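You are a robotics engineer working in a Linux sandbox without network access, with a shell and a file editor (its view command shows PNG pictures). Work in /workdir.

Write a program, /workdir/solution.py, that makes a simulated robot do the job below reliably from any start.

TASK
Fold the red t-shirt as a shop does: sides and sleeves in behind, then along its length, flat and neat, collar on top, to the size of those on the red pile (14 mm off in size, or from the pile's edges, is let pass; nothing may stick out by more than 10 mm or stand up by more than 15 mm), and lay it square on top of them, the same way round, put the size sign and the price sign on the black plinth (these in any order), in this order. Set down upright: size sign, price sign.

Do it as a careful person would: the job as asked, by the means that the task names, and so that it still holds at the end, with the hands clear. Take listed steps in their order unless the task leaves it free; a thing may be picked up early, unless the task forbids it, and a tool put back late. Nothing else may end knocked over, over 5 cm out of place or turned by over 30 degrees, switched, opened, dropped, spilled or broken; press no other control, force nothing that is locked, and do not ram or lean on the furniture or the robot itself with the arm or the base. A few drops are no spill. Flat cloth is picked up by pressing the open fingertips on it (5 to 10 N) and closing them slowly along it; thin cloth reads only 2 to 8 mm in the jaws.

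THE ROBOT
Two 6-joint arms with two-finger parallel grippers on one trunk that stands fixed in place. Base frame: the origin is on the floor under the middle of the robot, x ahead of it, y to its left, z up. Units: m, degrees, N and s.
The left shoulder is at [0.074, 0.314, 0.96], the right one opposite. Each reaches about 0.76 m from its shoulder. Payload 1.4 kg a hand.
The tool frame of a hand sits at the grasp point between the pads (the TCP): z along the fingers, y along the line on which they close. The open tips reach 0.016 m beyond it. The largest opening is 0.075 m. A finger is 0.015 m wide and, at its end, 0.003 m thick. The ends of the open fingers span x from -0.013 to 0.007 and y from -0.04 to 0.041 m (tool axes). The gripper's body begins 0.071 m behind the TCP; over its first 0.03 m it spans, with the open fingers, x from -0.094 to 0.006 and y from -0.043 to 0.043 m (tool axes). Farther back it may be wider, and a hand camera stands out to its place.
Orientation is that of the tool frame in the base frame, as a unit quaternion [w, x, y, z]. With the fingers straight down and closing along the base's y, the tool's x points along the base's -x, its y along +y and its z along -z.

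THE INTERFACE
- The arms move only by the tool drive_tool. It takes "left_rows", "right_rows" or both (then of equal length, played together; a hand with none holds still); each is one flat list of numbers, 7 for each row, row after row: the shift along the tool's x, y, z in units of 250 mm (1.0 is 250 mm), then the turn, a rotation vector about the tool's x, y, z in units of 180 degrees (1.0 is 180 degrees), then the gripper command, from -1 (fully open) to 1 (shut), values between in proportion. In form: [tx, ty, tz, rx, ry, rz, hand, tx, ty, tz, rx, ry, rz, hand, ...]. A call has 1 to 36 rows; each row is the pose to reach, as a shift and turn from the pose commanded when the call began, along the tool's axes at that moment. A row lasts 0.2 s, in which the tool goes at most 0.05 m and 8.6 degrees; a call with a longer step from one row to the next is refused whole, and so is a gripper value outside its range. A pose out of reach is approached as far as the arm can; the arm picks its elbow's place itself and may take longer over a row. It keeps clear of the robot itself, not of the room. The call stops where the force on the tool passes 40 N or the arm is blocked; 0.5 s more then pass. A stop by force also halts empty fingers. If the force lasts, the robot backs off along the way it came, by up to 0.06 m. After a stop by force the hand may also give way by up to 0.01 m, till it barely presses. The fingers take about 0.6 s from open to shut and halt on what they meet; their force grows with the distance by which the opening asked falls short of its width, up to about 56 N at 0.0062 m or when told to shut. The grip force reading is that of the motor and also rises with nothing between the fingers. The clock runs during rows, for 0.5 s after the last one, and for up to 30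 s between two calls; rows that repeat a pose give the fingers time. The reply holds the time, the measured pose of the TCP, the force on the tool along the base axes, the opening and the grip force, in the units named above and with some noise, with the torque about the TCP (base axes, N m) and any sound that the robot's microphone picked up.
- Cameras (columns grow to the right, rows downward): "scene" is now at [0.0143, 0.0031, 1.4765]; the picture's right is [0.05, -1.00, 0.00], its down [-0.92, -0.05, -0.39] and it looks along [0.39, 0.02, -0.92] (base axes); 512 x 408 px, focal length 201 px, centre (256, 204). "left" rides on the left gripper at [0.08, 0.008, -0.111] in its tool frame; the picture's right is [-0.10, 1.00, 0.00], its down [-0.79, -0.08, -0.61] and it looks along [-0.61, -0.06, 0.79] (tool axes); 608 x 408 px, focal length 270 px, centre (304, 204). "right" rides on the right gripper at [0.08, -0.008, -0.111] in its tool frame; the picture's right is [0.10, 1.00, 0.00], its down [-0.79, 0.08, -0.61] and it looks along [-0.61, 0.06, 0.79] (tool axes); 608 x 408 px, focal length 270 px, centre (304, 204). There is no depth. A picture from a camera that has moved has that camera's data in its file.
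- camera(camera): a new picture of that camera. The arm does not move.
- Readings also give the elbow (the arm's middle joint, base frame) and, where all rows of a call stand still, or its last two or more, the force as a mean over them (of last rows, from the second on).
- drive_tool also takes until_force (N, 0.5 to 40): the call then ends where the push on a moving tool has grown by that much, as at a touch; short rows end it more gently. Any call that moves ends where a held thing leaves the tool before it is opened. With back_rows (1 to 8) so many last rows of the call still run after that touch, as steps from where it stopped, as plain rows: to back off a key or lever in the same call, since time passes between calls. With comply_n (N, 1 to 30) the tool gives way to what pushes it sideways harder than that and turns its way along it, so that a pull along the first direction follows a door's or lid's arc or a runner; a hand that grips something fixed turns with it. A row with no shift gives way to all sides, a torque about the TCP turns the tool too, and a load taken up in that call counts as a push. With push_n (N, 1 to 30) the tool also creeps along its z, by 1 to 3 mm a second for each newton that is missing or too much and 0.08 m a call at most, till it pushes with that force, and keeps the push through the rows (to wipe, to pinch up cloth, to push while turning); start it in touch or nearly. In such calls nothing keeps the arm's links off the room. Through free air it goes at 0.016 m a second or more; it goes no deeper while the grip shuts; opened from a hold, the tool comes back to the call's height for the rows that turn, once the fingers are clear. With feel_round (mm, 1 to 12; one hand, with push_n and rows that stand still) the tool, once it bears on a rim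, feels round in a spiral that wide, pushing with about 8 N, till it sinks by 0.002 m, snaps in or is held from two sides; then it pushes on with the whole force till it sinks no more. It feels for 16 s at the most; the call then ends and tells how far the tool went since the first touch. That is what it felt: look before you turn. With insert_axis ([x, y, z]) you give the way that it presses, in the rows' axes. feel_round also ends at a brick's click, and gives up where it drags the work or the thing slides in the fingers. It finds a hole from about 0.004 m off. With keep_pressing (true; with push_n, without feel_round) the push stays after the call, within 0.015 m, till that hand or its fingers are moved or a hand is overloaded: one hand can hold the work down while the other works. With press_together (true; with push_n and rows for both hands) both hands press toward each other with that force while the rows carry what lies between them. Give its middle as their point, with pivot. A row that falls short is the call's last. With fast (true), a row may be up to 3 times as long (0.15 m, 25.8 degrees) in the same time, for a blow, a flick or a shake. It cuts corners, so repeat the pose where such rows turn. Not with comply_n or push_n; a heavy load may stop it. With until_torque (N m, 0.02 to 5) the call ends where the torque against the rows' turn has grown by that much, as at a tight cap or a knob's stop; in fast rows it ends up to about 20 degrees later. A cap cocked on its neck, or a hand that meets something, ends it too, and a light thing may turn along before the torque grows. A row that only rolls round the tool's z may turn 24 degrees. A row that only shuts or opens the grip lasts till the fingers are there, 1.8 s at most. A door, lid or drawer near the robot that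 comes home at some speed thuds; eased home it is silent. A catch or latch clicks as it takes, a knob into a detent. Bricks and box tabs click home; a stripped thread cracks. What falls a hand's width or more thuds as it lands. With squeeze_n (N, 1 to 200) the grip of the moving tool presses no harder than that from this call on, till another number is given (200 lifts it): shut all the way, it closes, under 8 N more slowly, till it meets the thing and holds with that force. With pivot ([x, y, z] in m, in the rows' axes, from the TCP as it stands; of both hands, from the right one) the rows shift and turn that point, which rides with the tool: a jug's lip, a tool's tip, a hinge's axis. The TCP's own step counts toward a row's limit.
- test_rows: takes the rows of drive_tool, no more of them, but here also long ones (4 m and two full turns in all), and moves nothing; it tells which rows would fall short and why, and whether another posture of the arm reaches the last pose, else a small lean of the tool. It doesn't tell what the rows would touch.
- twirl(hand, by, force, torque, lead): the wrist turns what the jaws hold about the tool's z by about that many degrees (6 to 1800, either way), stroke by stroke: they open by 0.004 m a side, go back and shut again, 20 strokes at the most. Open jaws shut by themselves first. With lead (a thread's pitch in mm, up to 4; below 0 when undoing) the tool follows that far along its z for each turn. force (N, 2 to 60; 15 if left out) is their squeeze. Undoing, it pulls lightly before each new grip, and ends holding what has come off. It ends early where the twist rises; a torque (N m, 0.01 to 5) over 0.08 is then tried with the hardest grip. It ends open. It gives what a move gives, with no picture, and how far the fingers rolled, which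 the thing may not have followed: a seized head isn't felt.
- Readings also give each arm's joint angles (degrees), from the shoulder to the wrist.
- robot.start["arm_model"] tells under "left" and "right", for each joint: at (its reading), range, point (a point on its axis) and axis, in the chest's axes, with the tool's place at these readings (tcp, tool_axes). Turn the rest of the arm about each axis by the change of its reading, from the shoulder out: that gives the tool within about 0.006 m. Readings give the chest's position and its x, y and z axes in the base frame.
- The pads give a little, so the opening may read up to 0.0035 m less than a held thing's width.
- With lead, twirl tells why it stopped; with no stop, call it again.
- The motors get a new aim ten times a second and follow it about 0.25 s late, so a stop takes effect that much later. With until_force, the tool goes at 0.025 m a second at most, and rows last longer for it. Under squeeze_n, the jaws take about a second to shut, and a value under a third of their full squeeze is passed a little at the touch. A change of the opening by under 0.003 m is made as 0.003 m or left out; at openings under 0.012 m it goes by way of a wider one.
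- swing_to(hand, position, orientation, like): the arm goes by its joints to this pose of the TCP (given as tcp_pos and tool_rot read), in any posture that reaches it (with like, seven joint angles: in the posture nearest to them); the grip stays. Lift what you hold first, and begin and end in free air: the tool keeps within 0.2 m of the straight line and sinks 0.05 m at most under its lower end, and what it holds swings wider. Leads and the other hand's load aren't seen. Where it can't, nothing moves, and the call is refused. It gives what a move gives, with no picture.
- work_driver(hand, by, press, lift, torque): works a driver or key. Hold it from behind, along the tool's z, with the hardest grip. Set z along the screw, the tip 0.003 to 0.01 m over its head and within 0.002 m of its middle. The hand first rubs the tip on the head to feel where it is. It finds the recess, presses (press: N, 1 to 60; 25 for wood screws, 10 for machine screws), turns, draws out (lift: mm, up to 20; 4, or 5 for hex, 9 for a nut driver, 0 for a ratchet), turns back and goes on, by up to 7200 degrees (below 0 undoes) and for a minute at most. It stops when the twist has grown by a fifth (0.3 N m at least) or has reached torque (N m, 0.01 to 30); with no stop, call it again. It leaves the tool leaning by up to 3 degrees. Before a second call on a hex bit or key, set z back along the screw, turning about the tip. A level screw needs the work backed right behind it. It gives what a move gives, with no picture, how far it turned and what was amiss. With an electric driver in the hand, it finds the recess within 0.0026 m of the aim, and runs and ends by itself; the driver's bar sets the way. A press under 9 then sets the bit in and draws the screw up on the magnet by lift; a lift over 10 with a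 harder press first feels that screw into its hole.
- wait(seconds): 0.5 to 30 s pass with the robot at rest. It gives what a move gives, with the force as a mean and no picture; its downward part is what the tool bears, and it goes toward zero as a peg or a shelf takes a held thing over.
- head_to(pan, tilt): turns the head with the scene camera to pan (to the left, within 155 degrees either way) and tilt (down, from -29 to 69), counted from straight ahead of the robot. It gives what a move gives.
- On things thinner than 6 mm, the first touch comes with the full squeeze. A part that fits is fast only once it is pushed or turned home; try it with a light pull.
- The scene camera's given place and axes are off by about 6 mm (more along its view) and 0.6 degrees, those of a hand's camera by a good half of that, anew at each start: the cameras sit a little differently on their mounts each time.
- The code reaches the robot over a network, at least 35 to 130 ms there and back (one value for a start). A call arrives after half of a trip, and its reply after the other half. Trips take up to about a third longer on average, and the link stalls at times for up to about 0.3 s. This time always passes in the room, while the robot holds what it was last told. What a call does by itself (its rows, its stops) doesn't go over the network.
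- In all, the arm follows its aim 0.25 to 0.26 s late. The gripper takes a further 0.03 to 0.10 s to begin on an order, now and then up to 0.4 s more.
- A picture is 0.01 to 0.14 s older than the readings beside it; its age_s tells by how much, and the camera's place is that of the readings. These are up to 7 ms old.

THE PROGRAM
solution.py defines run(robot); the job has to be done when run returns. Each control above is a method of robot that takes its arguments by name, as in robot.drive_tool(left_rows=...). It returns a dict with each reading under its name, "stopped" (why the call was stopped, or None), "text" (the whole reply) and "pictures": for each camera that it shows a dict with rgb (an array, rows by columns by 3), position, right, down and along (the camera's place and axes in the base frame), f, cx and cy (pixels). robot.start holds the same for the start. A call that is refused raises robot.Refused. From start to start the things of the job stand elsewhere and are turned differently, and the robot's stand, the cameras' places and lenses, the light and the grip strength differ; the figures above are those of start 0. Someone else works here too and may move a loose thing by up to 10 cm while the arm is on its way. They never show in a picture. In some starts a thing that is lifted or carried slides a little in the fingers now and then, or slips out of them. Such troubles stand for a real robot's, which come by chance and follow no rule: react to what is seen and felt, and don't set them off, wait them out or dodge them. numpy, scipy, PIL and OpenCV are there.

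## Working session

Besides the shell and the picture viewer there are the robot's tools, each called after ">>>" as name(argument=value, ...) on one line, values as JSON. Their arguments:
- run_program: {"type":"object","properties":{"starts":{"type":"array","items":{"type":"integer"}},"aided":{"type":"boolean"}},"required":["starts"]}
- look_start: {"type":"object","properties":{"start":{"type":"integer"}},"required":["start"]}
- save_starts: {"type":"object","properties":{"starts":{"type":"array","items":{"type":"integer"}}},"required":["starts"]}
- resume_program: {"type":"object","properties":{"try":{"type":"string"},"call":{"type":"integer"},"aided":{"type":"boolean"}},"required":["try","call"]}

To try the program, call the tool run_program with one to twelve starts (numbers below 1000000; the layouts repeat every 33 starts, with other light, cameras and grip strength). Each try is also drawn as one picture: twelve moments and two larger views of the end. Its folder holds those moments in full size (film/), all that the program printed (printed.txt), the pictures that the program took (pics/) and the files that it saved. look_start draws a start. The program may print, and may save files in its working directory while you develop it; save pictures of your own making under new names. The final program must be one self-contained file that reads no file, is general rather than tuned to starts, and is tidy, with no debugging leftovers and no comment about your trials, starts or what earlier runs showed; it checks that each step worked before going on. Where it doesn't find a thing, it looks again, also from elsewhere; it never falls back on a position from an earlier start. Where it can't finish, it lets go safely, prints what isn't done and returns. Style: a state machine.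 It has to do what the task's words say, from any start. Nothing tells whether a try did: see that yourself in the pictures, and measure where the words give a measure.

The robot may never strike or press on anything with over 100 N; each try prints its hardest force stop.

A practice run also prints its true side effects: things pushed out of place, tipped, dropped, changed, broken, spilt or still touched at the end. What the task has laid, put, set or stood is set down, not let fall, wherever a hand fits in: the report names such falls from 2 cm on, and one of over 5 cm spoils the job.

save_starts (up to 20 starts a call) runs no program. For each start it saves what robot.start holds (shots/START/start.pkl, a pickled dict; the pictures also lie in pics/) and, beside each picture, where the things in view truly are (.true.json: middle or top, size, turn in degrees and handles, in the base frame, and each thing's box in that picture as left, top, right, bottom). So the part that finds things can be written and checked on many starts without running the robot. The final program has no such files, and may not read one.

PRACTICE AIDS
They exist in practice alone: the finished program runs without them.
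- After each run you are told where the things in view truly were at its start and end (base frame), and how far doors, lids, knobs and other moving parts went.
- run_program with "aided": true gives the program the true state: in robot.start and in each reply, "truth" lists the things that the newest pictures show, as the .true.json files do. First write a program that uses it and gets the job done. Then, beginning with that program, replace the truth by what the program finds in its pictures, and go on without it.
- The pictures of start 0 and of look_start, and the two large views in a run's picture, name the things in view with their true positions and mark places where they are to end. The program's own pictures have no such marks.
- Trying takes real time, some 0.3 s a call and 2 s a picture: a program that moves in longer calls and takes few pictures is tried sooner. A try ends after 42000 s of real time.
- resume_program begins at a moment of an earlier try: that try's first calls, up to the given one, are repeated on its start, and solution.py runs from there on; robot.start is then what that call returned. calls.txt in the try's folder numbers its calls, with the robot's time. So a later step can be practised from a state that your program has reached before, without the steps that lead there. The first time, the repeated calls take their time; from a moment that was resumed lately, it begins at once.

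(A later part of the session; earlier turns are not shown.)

View /workdir/dev/m.png

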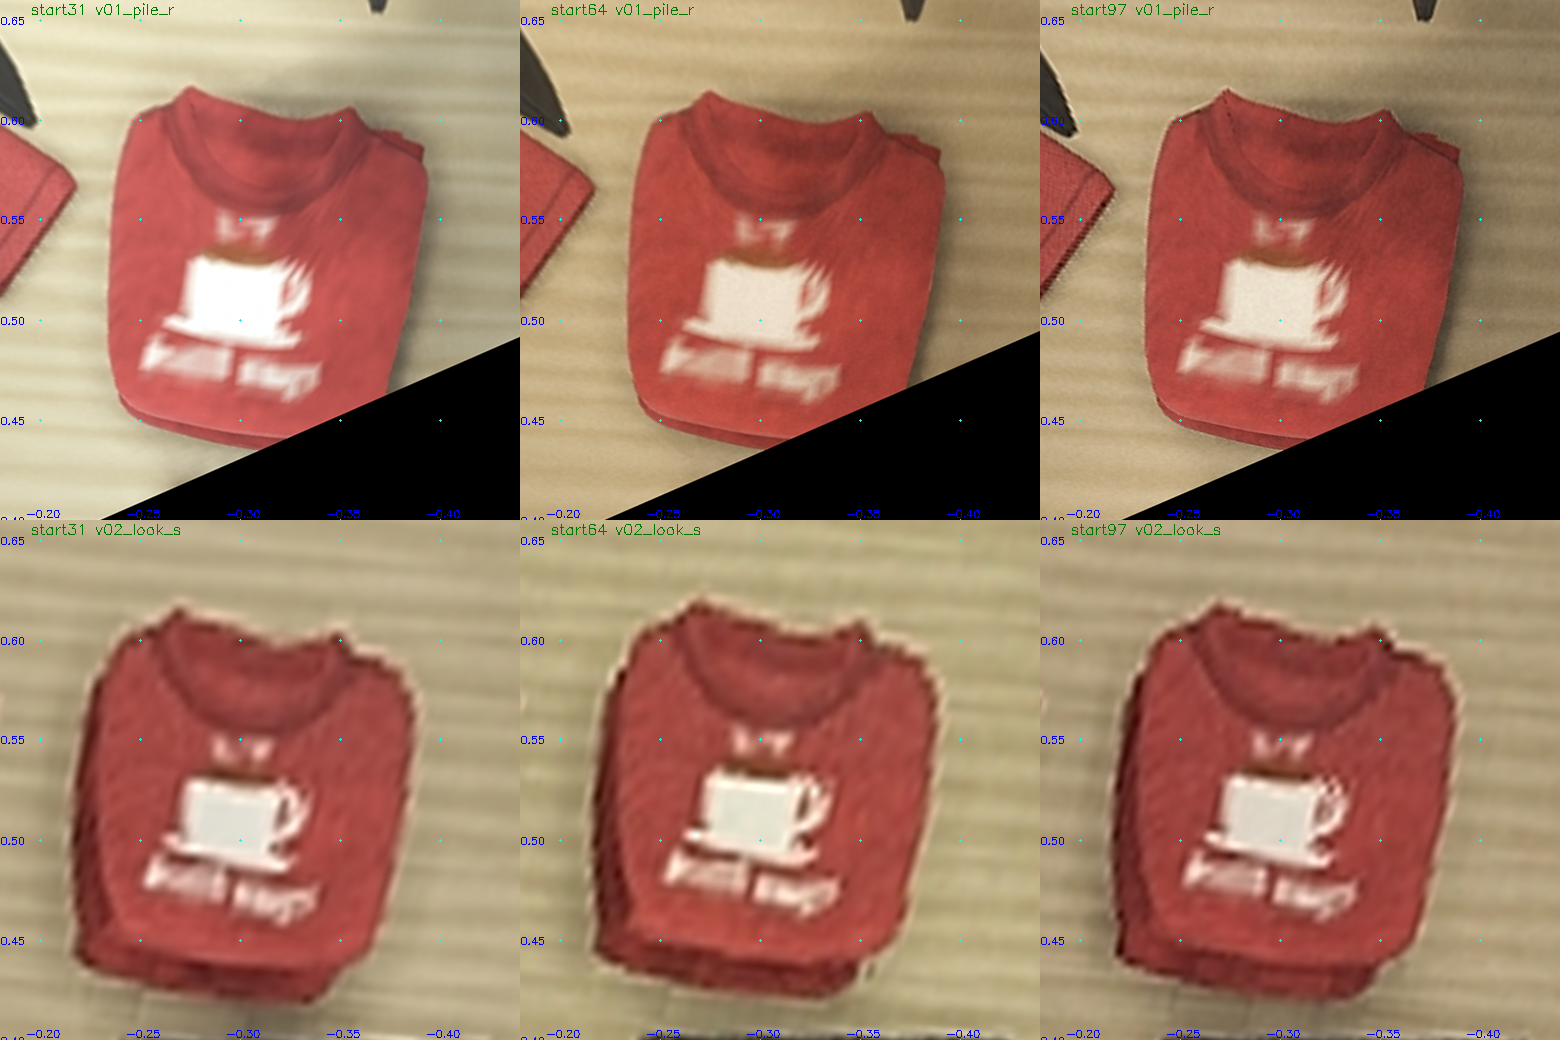

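```bash
cd /workdir; ls; ls src dev; wc -l src/*.py dev/*.py; cat dev/b.sh
```

```text
__pycache__
dev
pics
runs
shots
solution.py
src
start0
dev:
b.sh
cal.py
cal2.py
cal3.py
cal4.py
counter
dbg.py
e1.py
e10.py
e2.py
e3.py
e4.py
e5.py
e6.py
e7.py
e8.py
e9.py
fake.py
g.sh
h9.py
handerr.py
kin.py
l2.py
lib0.py
list.py
m.png
m2.png
mont.py
o.sh
ortho.py
p.sh
piles.py
prep.pkl
t1.py
tips.py
tmpl.py
v.py
views.pkl

src:
a_geom.py
b_view.py
c_cal.py
d_arms.py
e_fold.py
   157 src/a_geom.py
   116 src/b_view.py
   133 src/c_cal.py
   142 src/d_arms.py
   109 src/e_fold.py
    47 dev/cal.py
    26 dev/cal2.py
    45 dev/cal3.py
    53 dev/cal4.py
    97 dev/dbg.py
    25 dev/e1.py
    61 dev/e10.py
    38 dev/e2.py
    22 dev/e3.py
    47 dev/e4.py
    69 dev/e5.py
    75 dev/e6.py
    58 dev/e7.py
   106 dev/e8.py
    60 dev/e9.py
    49 dev/fake.py
    12 dev/h9.py
    39 dev/handerr.py
    18 dev/kin.py
     8 dev/l2.py
   131 dev/lib0.py
    14 dev/list.py
    16 dev/mont.py
    27 dev/ortho.py
    16 dev/piles.py
    25 dev/t1.py
    21 dev/tips.py
    25 dev/tmpl.py
    16 dev/v.py
  1903 total
#!/bin/sh
cd /workdir; cat src/[a-x]_*.py dev/dbg.py "$@" > solution.py; python3 -m py_compile solution.py && echo built
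```

```bash
cd /workdir; cat src/a_geom.py src/b_view.py
```

```text
import cv2
import numpy as np
from scipy import ndimage, stats
from scipy.spatial.transform import Rotation

# ---------------------------------------------------------------- geometry

HANDS = ("left", "right")
SIGN = {"left": 1, "right": -1}
UP = np.array([0.0, 0.0, 1.0])
TABLE = 0.74  # height of the table top in the calibrated frame
TIP = np.array([0.003, 0.0, 0.016])  # middle of the fingertips, tool frame
FULL_OPEN = 0.075
UPPER_ARM, FOREARM, WRIST, HAND, FINGER_OFFSET = 0.264, 0.2522, 0.074, 0.1663, 0.044
ELBOW_OFFSET = 13.76


class Failed(Exception):
    """A step did not work."""


def vec(*values):
    return np.array(values, float)


def unit(v):
    return v / np.linalg.norm(v)


def wrap(angle, period=360):
    return (angle + period / 2) % period - period / 2


def bearing(v):
    return np.degrees(np.arctan2(v[1], v[0]))


def turn(axis, degrees):
    return Rotation.from_euler(axis, degrees, degrees=True).as_matrix()


def exp_turn(rotvec):
    return Rotation.from_rotvec(rotvec).as_matrix()


def log_turn(matrix):
    return Rotation.from_matrix(matrix).as_rotvec()


def attitude(yaw, tilt=0.0, side=0.0):
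    """Fingers down and closing across the heading `yaw`, leaning ahead by `tilt` and to the left by `side`."""
    return turn("z", yaw) @ turn("y", -tilt) @ turn("x", side) @ np.diag([-1.0, 1.0, -1.0])


class Frame:
    """A place and a heading on the table: u runs along the heading, v to its left."""

    def __init__(self, origin, yaw):
        self.origin = vec(origin[0], origin[1], TABLE)
        self.yaw = yaw
        self.axes = turn("z", yaw)

    def at(self, u, v, z=0.0):
        return self.origin + self.axes @ vec(u, v, z)

    def local(self, points):
        return (np.asarray(points)[..., :2] - self.origin[:2]) @ self.axes[:2, :2]

    def world(self, points):
        return np.asarray(points) @ self.axes[:2, :2].T + self.origin[:2]

    def moved(self, u, v, yaw=0.0):
        return Frame(self.at(u, v), self.yaw + yaw)


def arm_base(hand):
    return vec(0.06, 0.3 * SIGN[hand], 0.9602)


class Posture:
    """The arm's elbow-up posture for a pose of the TCP."""

    def __init__(self, hand, pos, rot):
        self.pos, self.rot, self.base = pos, rot, arm_base(hand)
        fingers = rot[:, 2]
        self.cuff = pos - HAND * fingers - FINGER_OFFSET * rot[:, 0]
        swing = bearing(self.cuff - self.base)
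        out, self.across, _ = turn("z", swing).T
        pitch = np.arctan2(fingers[2], fingers @ out)
        link = out * np.cos(pitch) + UP * np.sin(pitch)
        self.wrist = self.cuff - WRIST * link
        self.shoulder = self.base + 0.02 * out
        ahead, above = (self.wrist - self.shoulder) @ out, self.wrist[2] - self.shoulder[2]
        span = np.hypot(ahead, above)
        bend = np.arccos(np.clip((span**2 - UPPER_ARM**2 - FOREARM**2) / (2 * UPPER_ARM * FOREARM), -1, 1))
        rise = np.arctan2(above, ahead) + np.arctan2(FOREARM * np.sin(bend), UPPER_ARM + FOREARM * np.cos(bend))
        self.elbow = self.shoulder + UPPER_ARM * (out * np.cos(rise) + UP * np.sin(rise))
        self.pivot = np.cross(self.across, link)
        roll = np.arctan2(rot[:, 0] @ np.cross(fingers, self.pivot), rot[:, 0] @ self.pivot)
        sway = np.arcsin(np.clip(fingers @ self.across, -1, 1))
        lean, fold = 90 - np.degrees(rise), np.degrees(bend) + ELBOW_OFFSET
        self.joints = vec(swing, lean, fold, 90 - lean - fold - np.degrees(pitch), np.degrees(sway), np.degrees(roll))
        self.slack = UPPER_ARM + FOREARM - span

    def reachable(self, slack=0.012):
        return self.slack >= slack and bool(np.all(np.abs(self.joints) <= (140, 112, 168, 84, 75, 113)))

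    def error_model(self):
        """How the true pose (shift, turn) follows from joint offsets, sag under gravity and a shift of the base."""
        axes = np.array([UP, self.across, self.across, self.across, -self.pivot, self.rot[:, 2]])
        points = np.array([self.base, self.shoulder, self.elbow, self.wrist, self.cuff, self.cuff])
        jacobian = np.vstack([np.cross(axes, self.pos - points).T, axes.T])
        centres = [(self.shoulder + self.elbow) / 2, (self.elbow + self.wrist) / 2, (self.wrist + self.cuff) / 2,
                   self.cuff + 0.06 * self.rot[:, 2]]
        masses = (1.3, 1.0, 0.45, 1.1)
        load = [sum(m * axes[j] @ np.cross(c - points[j], -9.8 * UP) for c, m in zip(centres[j - 1:], masses[j - 1:]))
                for j in range(1, 5)]
        return np.hstack([jacobian, jacobian[:, 1:5] * load / (10, 5, 1, 0.3), np.eye(6)[:, :3]])


def forward(hand, joints):
    """The pose of the TCP for the joint angles of a Posture."""
    swing, lean, fold, pitch, sway, roll = joints
    rot = turn("z", swing)
    pos = arm_base(hand) + 0.02 * rot[:, 0]
    for angle, length in ((lean, UPPER_ARM), (fold - ELBOW_OFFSET, FOREARM), (pitch + ELBOW_OFFSET, WRIST)):
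        rot = rot @ turn("y", angle)
        pos = pos + length * rot[:, 2]
    rot = rot @ turn("x", -sway) @ turn("z", roll)
    return pos + rot @ vec(FINGER_OFFSET, 0, HAND), rot


def reachable(hand, tip, rot, slack=0.012):
    return Posture(hand, tip - rot @ TIP, rot).reachable(slack)


def lean_to_reach(hand, tip, rot, axis=None, most=50, slack=0.014):
    """`rot` leaned as little as needed to reach `tip`: about `axis`, or else straight away from the shoulder."""
    away = np.cross(unit((tip - arm_base(hand)) * (1, 1, 0)), UP)
    axis = away if axis is None else axis * np.sign(axis @ away)
    for angle in np.radians(np.arange(0, most + 0.1, 0.5)):
        leaned = exp_turn(axis * angle) @ rot
        if reachable(hand, tip, leaned, slack):
            return leaned
    raise Failed(f"the {hand} hand can't reach {np.round(tip, 2)}")


def polygon_offsets(points, polygon):
    """Each point's signed offset from the nearest side of a polygon, that side's normal, and the distance."""
    sides = np.roll(polygon, -1, 0) - polygon
    rel = points[:, None] - polygon
    rel = rel - np.clip((rel * sides).sum(-1) / (sides**2).sum(-1), 0, 1)[..., None] * sides
    nearest = np.linalg.norm(rel, axis=-1).argmin(1)
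    rel = rel[np.arange(len(points)), nearest]
    normals = (sides[:, ::-1] * (-1, 1) / np.linalg.norm(sides, axis=1, keepdims=True))[nearest]
    return (rel * normals).sum(1), normals, np.linalg.norm(rel, axis=1)


# ---------------------------------------------------------------- pictures

class View:
    """A picture and the pose of its camera."""

    def __init__(self, picture):
        self.rgb = np.ascontiguousarray(picture["rgb"])
        self.origin = np.array(picture["position"], float)
        axes = np.column_stack([picture["right"], picture["down"], picture["along"]])
        self.axes = Rotation.from_matrix(axes).as_matrix()
        self.focal = picture["f"]
        self.centre = vec(picture["cx"], picture["cy"]) - 0.5

    def corrected(self, mount, error=np.zeros(6), about=np.zeros(3)):
        """The view with its carrier moved by `error` about a point, and the camera moved by `mount` on it."""
        view = object.__new__(View)
        view.__dict__.update(self.__dict__)
        twist = exp_turn(error[3:])
        axes = twist @ self.axes
        view.origin = about + error[:3] + twist @ (self.origin - about) + axes @ mount[:3]
        view.axes = axes @ exp_turn(mount[3:])
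        return view

    def project(self, points):
        local = (points - self.origin) @ self.axes
        return self.centre + self.focal * local[..., :2] / np.maximum(local[..., 2:], 1e-6)

    def rays(self, pixels):
        plane = (np.asarray(pixels, float) - self.centre) / self.focal
        return np.concatenate([plane, np.ones_like(plane[..., :1])], -1) @ self.axes.T

    def lift(self, pixels, height):
        """The points at `height` over the table that the pixels show."""
        rays = self.rays(pixels)
        return self.origin + rays * (TABLE + height - self.origin[2]) / np.minimum(rays[..., 2:], -1e-3)

    def sample(self, image, points):
        pixels = self.project(points).astype(np.float32)
        return cv2.remap(image, pixels[..., 0], pixels[..., 1], cv2.INTER_LINEAR)

    def redness(self):
        rgb = self.rgb.astype(np.float32)
        return (rgb[..., 0] - rgb[..., 1]) / (rgb[..., 0] + rgb[..., 1] + 10)

    def red_mask(self):
        """Red cloth; the yellow sign is told from it by its lack of blue."""
        rgb = cv2.GaussianBlur(self.rgb, (0, 0), 0.7).astype(np.float32)
        red, green, blue = np.moveaxis(rgb, -1, 0)
        return ((red - green) / (red + green + 10) > 0.25) & (green - blue < red - green)

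    def cloth_edges(self):
        """The border between red cloth and the bare table, to a fraction of a pixel."""
        redness, mask = self.redness(), self.red_mask()
        contours = cv2.findContours(mask.astype(np.uint8), cv2.RETR_EXTERNAL, cv2.CHAIN_APPROX_NONE)[0]
        pixels = np.vstack([np.zeros((0, 2), int)] + [c[:, 0] for c in contours if len(c) > 60])
        smooth = cv2.GaussianBlur(redness, (0, 0), 1.2)
        inward = np.column_stack([cv2.Sobel(smooth, cv2.CV_32F, *d)[pixels[:, 1], pixels[:, 0]]
                                  for d in ((1, 0), (0, 1))])
        inward /= np.linalg.norm(inward, axis=1, keepdims=True) + 1e-9
        line = (pixels[:, None] + np.arange(-5, 5.1, 0.25)[:, None] * inward[:, None]).T[::-1]
        profile = ndimage.map_coordinates(redness, line, order=1, cval=np.nan)
        bright = ndimage.map_coordinates(self.rgb[..., 0].astype(np.float32), line, order=1)
        low, high = profile[:6].mean(0), profile[-6:].mean(0)
        shift = 5.125 - 0.25 * np.clip((profile - low) / (high - low + 1e-6), 0, 1).sum(0)
        good = (high - low > 0.2) & (np.abs(shift) < 2.5) & (bright[:6].mean(0) > 0.8 * bright[-6:].mean(0))
        return (pixels + shift[:, None] * inward)[good]


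def table_grid(step, height, xs=(0.1, 0.9), ys=(-0.8, 0.8)):
    x, y = np.meshgrid(np.arange(*xs, step), np.arange(*ys, step), indexing="ij")
    return np.stack([x, y, np.full_like(x, TABLE + height)], -1)


# Half the outline of the open t-shirt, from the middle of the hem to the middle of the collar.
HALF_SHIRT = np.array([(0, 134.6), (205.6, 133.8), (191, 170), (265, 214), (275, 200), (296.3, 162), (318.3, 114.5),
                       (344.4, 54.5), (354.5, 45.7), (345.8, 29.5), (342, 16)]) / 1000
SHIRT = np.vstack([HALF_SHIRT, [(0.341, 0)], HALF_SHIRT[::-1] * (1, -1)])
CLOTH = 0.002  # height of the flat shirt's edge


def off_cuffs(local):
    return (np.abs(local[:, 1]) < 0.165) | (local[:, 0] > 0.264)


def fit_outline(points, frame, polygon, keep=None, scales=(0.01, 0.005, 0.002, 0.002)):
    """Moves `frame` till its polygon lies on the points; also gives how many of them lie on it."""
    for scale in np.repeat(scales, 3):
        local = frame.local(points)
        offset, normal, distance = polygon_offsets(local, polygon)
        weight = (distance < 5 * scale) / (1 + (offset / scale) ** 2) * (keep(local) if keep else 1)
        rows = np.column_stack([normal, normal[:, 1] * local[:, 0] - normal[:, 0] * local[:, 1]])
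        step = np.linalg.solve(rows.T @ (rows * weight[:, None]) + np.diag([0.1, 0.1, 0.001]),
                               rows.T @ (weight * offset))
        frame = frame.moved(step[0], step[1], np.degrees(step[2]))
    return frame, int((distance < 0.004).sum())


def find_open_shirt(view):
    """The frame of the open shirt: origin in the middle of the hem, heading to the collar."""
    step, half, middle = 0.005, 55, vec(0.18, 0)
    grid = table_grid(step, CLOTH, xs=(0.0, 1.0))
    red = view.sample(view.red_mask().astype(np.float32), grid)
    best = (0.0, None)
    for yaw in range(-45, 46, 3):
        inside = np.zeros((2 * half + 1,) * 2, np.uint8)
        corners = Frame((0, 0), yaw).world(SHIRT - middle) / step + half
        cv2.fillPoly(inside, [np.round(corners[:, ::-1]).astype(np.int32)], 1)
        kernel = 2.0 * inside - cv2.dilate(inside, np.ones((7, 7)))
        score = cv2.filter2D(red, -1, kernel.astype(np.float32) / inside.sum(), borderType=cv2.BORDER_CONSTANT)
        if score.max() > best[0]:
            best = (score.max(), Frame(grid[np.unravel_index(score.argmax(), score.shape)], yaw).moved(*-middle))
    if best[0] < 0.75:
        raise Failed("no open red t-shirt in view")
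    return fit_outline(view.lift(view.cloth_edges(), CLOTH), best[1], SHIRT, off_cuffs)[0]
```

```bash
cd /workdir; cat src/c_cal.py src/d_arms.py
```

```text
# ---------------------------------------------------------------- calibration

ARM_MEAN = np.r_[0, -0.02, 0.005, 0, 0, 0, 0.014, 0.004, 0.008, 0.003, 0, 0, 0]
ARM_SPREAD = np.r_[0.012, 0.012, 0.012, 0.04, 0.04, 0.06, 0.006, 0.005, 0.005, 0.003, 0.003, 0.003, 0.006]
MOUNT_SPREAD = np.r_[0.004, 0.004, 0.006, 0.006, 0.006, 0.006]
HAND_CAMERA = vec(0.08, 0, -0.111)
FINGER_ENDS = np.array([(0.006, -0.039, 0.0155), (0.006, 0.039, 0.0155)])


def mount_model(view, about):
    """How a camera's shift and turn on its mount move the view, as a shift of `about` and a turn."""
    return np.block([[view.axes, np.cross(view.axes.T, about - view.origin).T], [np.zeros((3, 3)), view.axes]])


def survey_poses(hand, shirt, count):
    """Poses from which the hand's camera sees the shirt, chosen to show the arm's errors best."""
    rng = np.random.default_rng(0)
    candidates = []
    for _ in range(1500):
        rot = attitude(rng.uniform(-130, 130), rng.uniform(-15, 45), rng.uniform(-30, 30))
        aim = shirt.at(rng.uniform(0.08, 0.22), rng.uniform(-0.06, 0.06))
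        pos = aim - rot @ (vec(-0.35, 0, 0.94) * rng.uniform(0.2, 0.34) + HAND_CAMERA)
        posture = Posture(hand, pos, rot)
        if posture.reachable(0.02) and pos[2] > TABLE + 0.12 and min(pos[0], posture.cuff[0]) > 0.24:
            candidates.append((posture, posture.error_model() / vec(2, 2, 2, 8, 8, 8)[:, None] * 1000))
    if len(candidates) < count:
        raise Failed(f"the {hand} hand can't get a view of the t-shirt")
    known, chosen = np.diag(ARM_SPREAD**-2), []
    for _ in range(count):
        gains = [np.linalg.slogdet(known + model.T @ model)[1] for _, model in candidates]
        posture, model = candidates.pop(int(np.argmax(gains)))
        known += model.T @ model
        chosen.append(posture)
    return sorted(chosen, key=lambda posture: posture.joints[5] * -SIGN[hand])


def find_finger_ends(views, expected):
    """The pixels of the open fingers' ends: the top of what stays dark in all the views."""
    still = np.percentile([view.rgb.max(-1) for view in views], 85, axis=0)
    found = []
    for column, row in np.round(expected).astype(int):
        patch = still[row - 30:row + 40, column - 25:column + 26]
        labels, _ = ndimage.label(patch < (patch.min() + np.median(patch[:10])) / 2)
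        rows, columns = np.nonzero(labels == np.bincount(labels[labels > 0]).argmax())
        found.append((column - 25 + columns[rows <= rows.min() + 1].mean(), row - 30 + rows.min() - 0.5))
    return np.array(found)


class Calibration:
    """Where hands and cameras truly are, given the readings."""

    def __init__(self):
        self.arm = {hand: ARM_MEAN.copy() for hand in HANDS}
        self.mount = {camera: np.zeros(6) for camera in HANDS + ("scene",)}

    def error(self, hand, pos, rot):
        return Posture(hand, pos, rot).error_model() @ self.arm[hand]

    def to_true(self, hand, pos, rot):
        error = self.error(hand, pos, rot)
        return pos + error[:3], exp_turn(error[3:]) @ rot

    def to_read(self, hand, pos, rot):
        read = pos, rot
        for _ in range(3):
            error = self.error(hand, *read)
            read = pos - error[:3], exp_turn(-error[3:]) @ rot
        return read

    def view(self, camera, view, pose):
        if camera == "scene":
            return view.corrected(self.mount[camera])
        return view.corrected(self.mount[camera], self.error(camera, *pose), pose[0])

    def fit(self, shots, shirt):
        """Adjusts all errors till every shot (camera, view, pose) shows the open shirt in one place.

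        Gives the shirt's frame and the share of each shot's edge points that fit.
        """
        blocks = [self.arm["left"], self.mount["left"], self.arm["right"], self.mount["right"], self.mount["scene"]]
        columns = {"left": np.arange(19), "right": np.arange(19, 38), "scene": np.arange(38, 44)}
        mean = np.r_[ARM_MEAN, np.zeros(6), ARM_MEAN, np.zeros(12)]
        spread = np.r_[ARM_SPREAD, MOUNT_SPREAD, ARM_SPREAD, MOUNT_SPREAD, 0.015, 0.015, 0.02, 0.012, 0.012, 0.012]
        edges = [view.cloth_edges() for _, view, _ in shots]
        edges = [e[::len(e) // 250 + 1] for e in edges]
        fingers = {}
        for hand in HANDS:
            own = [shot for shot in shots if shot[0] == hand]
            _, view, (pos, rot) = own[0]
            ends = pos + FINGER_ENDS @ rot.T
            fingers[hand] = view, ends, find_finger_ends([shot[1] for shot in own], view.project(ends))

        for scale in (20, 15, 10, 6, 4, 2, 1.5, 1, 0.7, 0.7, 0.7, 0.7):
            normal = np.diag(np.r_[spread**-2, 1, 1, 1])
            pull = np.r_[(mean - np.concatenate(blocks)) / spread**2, 0, 0, 0]
            shares = []
            for (camera, raw, pose), pixels in zip(shots, edges):
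                view = self.view(camera, raw, pose)
                points = view.lift(pixels, CLOTH)
                local = shirt.local(points)
                offset, outward, distance = polygon_offsets(local, SHIRT)
                rays = points - view.origin
                slope = outward @ shirt.axes[:, :2].T
                slope[:, 2] = -(slope * rays).sum(1) / rays[:, 2]
                about = view.origin if pose is None else pose[0]
                model = mount_model(view, about)
                if pose is not None:
                    model = np.hstack([Posture(camera, *pose).error_model(), model])
                rows = np.zeros((len(points), 47))
                rows[:, columns[camera]] = np.hstack([slope, np.cross(points - about, slope)]) @ model
                rows[:, 44:] = np.column_stack([-outward, outward[:, 0] * local[:, 1] - outward[:, 1] * local[:, 0]])
                per_metre = view.focal / (rays @ view.axes[:, 2]) / np.linalg.norm(slope, axis=1)
                near = (distance < 0.04) & off_cuffs(local)
                weight = 0.1 * near * per_metre**2 / (1 + (offset * per_metre / scale) ** 2)
                normal += rows.T @ (rows * weight[:, None])
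                pull -= rows.T @ (weight * offset)
                shares.append((distance < 0.004).sum() / max(near.sum(), 30))
            for hand, (raw, ends, pixels) in fingers.items():
                miss = (raw.corrected(self.mount[hand]).project(ends) - pixels).ravel()
                rows = np.zeros((4, 47))
                for k, nudge in enumerate(np.eye(6) * 1e-4):
                    nudged = (raw.corrected(self.mount[hand] + nudge).project(ends) - pixels).ravel()
                    rows[:, columns[hand][13 + k]] = (nudged - miss) / 1e-4
                weight = 1 / (1 + (np.abs(miss).max() / (3 * scale + 3)) ** 2)
                normal += weight * rows.T @ rows
                pull -= weight * rows.T @ miss
            step = np.linalg.solve(normal, pull)
            for block, change in zip(blocks, np.split(step, (13, 19, 32, 38, 44))):
                block += change
            shirt = shirt.moved(step[44], step[45], np.degrees(step[46]))
        return shirt, np.array(shares)


# ---------------------------------------------------------------- arms

ROW_SECONDS, ROW_SHIFT, ROW_TURN, MAX_ROWS = 0.2, 0.045, 7.5, 36
PARK = vec(65, 15, 85, 78, 0, 0)


class Arms:
    """Moves the fingertips in the calibrated frame."""

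    def __init__(self, robot):
        self.robot = robot
        self.calibration = Calibration()
        self.reading = robot.wait(seconds=0.5)
        self.aim = {hand: self.read_pose(hand) for hand in HANDS}
        self.opening = {hand: self.width(hand) for hand in HANDS}

    def read_pose(self, hand):
        w, x, y, z = self.reading[hand + "_tool_rot"]
        return np.array(self.reading[hand + "_tcp_pos"], float), Rotation.from_quat([x, y, z, w]).as_matrix()

    def width(self, hand):
        return self.reading[hand + "_gripper_width"]

    def tip(self, hand, pose=None):
        """Where the fingertips are, and the tool's attitude."""
        pos, rot = self.calibration.to_true(hand, *(pose or self.read_pose(hand)))
        return pos + rot @ TIP, rot

    def target(self, hand):
        """Where the fingertips were last sent."""
        return self.tip(hand, self.aim[hand])

    def shot(self, camera):
        view = View(self.robot.camera(camera=camera)["pictures"][camera])
        return camera, view, None if camera == "scene" else self.read_pose(camera)

    def look(self, camera):
        return self.calibration.view(*self.shot(camera))

    def play(self, rows, **options):
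        """Plays each hand's rows of (position, attitude, opening), given as the readings count them."""
        for first in range(0, len(next(iter(rows.values()))), MAX_ROWS):
            arguments = {}
            for hand, own in rows.items():
                part, (start, axes) = own[first:first + MAX_ROWS], self.aim[hand]
                arguments[hand + "_rows"] = np.concatenate(
                    [np.r_[(pos - start) @ axes / 0.25, log_turn(axes.T @ rot) / np.pi,
                           np.clip(1 - 2 * opening / FULL_OPEN, -1, 1)] for pos, rot, opening in part]).tolist()
                self.aim[hand], self.opening[hand] = part[-1][:2], part[-1][2]
            self.reading = self.robot.drive_tool(**arguments, **options)
            if self.reading["stopped"] or not all(self.arrived(hand) for hand in rows):
                self.aim.update({hand: self.read_pose(hand) for hand in rows})
                return False
        return True

    def arrived(self, hand):
        """Whether the hand is near its aim, after some time to catch up."""
        for _ in range(3):
            (pos, rot), (aim, axes) = self.read_pose(hand), self.aim[hand]
            if np.linalg.norm(pos - aim) < 0.02 and np.linalg.norm(log_turn(rot.T @ axes)) < 0.12:
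                return True
            self.reading = self.robot.wait(seconds=0.5)
        return False

    def follow(self, paths, opening=None, speed=0.15, **options):
        """Takes each hand's fingertips straight through poses of (tip, attitude); the opening changes on the way."""
        stations = {hand: [self.aim[hand]] + [self.calibration.to_read(hand, tip - rot @ TIP, rot) for tip, rot in path]
                    for hand, path in paths.items()}
        legs = {hand: [(pos, rot, to - pos, log_turn(rot.T @ to_rot)) for (pos, rot), (to, to_rot) in zip(own, own[1:])]
                for hand, own in stations.items()}
        counts = np.ceil(np.max([[max(np.linalg.norm(shift) / min(speed * ROW_SECONDS, ROW_SHIFT),
                                      np.degrees(np.linalg.norm(twist)) / ROW_TURN, 1) for _, _, shift, twist in own]
                                 for own in legs.values()], axis=0))
        rows = {}
        for hand, own in legs.items():
            poses = [(pos + shift * f, rot @ exp_turn(twist * f))
                     for (pos, rot, shift, twist), count in zip(own, counts) for f in np.arange(1, count + 1) / count]
            first = self.opening[hand]
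            openings = np.linspace(first, first if opening is None else opening, len(poses) + 1)[1:]
            rows[hand] = [(*pose, width) for pose, width in zip(poses, openings)]
        return self.play(rows, **options)

    def move(self, hand, tip, rot=None, **options):
        return self.follow({hand: [(tip, self.target(hand)[1] if rot is None else rot)]}, **options)

    def shift(self, steps, **options):
        """Moves each hand by its step, leaning it where the arm is too short."""
        paths = {}
        for hand, step in steps.items():
            tip, rot = self.target(hand)
            tips = [tip + step * f for f in np.linspace(0, 1, int(np.linalg.norm(step) / 0.03) + 2)[1:]]
            paths[hand] = [(t, lean_to_reach(hand, t, rot)) for t in tips]
        longest = max(map(len, paths.values()))
        return self.follow({hand: path + path[-1:] * (longest - len(path)) for hand, path in paths.items()}, **options)

    def trim(self, hand, tip, within=0.0015, **options):
        """Takes out what the soft joints fall short of `tip`."""
        for _ in range(3):
            miss = tip - self.tip(hand)[0]
            if np.linalg.norm(miss) < within:
                break
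            self.move(hand, self.target(hand)[0] + np.clip(miss, -0.006, 0.006), **options)

    def grip(self, hands, opening, rows=1, **options):
        return self.play({hand: [(*self.aim[hand], opening)] * rows for hand in hands}, **options)

    def height(self, hand):
        return self.tip(hand)[0][2] - TABLE

    def rise(self, hands, height, **options):
        """Lifts the fingertips to `height` over the table."""
        return self.shift({hand: UP * max(height - self.height(hand), 0) for hand in hands}, **options)

    def swing(self, hand, joints, opening=None):
        """Goes to a posture by the joints, keeping above the things on the table."""
        start = Posture(hand, *self.aim[hand]).joints
        ends = [self.aim[hand][0][2], forward(hand, joints)[0][2]]
        for count in range(2, 200):
            fractions = np.linspace(0, 1, count)
            poses = []
            for f in (fractions + 0.5 - 0.5 * np.cos(np.pi * fractions)) / 2:
                posture = start + (joints - start) * f
                while forward(hand, posture)[0][2] < min(min(ends) + 0.1 * np.sin(np.pi * f), TABLE + 0.16) - 0.002:
                    posture[1] -= 0.25
                poses.append(forward(hand, posture))
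            if all(np.linalg.norm(a[0] - b[0]) < ROW_SHIFT and np.degrees(np.linalg.norm(log_turn(a[1].T @ b[1])))
                   < ROW_TURN for a, b in zip(poses, poses[1:])):
                break
        opening = self.opening[hand] if opening is None else opening
        if not self.play({hand: [(*pose, opening) for pose in poses[1:]]}):
            raise Failed(f"the {hand} arm was stopped on its way")

    def travel(self, hand, tip, rot, opening=None):
        posture = Posture(hand, *self.calibration.to_read(hand, tip - rot @ TIP, rot))
        if not posture.reachable(0.005):
            raise Failed(f"the {hand} hand can't reach {np.round(tip, 2)}")
        self.swing(hand, posture.joints, opening)

    def park(self, hand):
        self.swing(hand, PARK * (SIGN[hand], 1, 1, 1, 1, 1))
```

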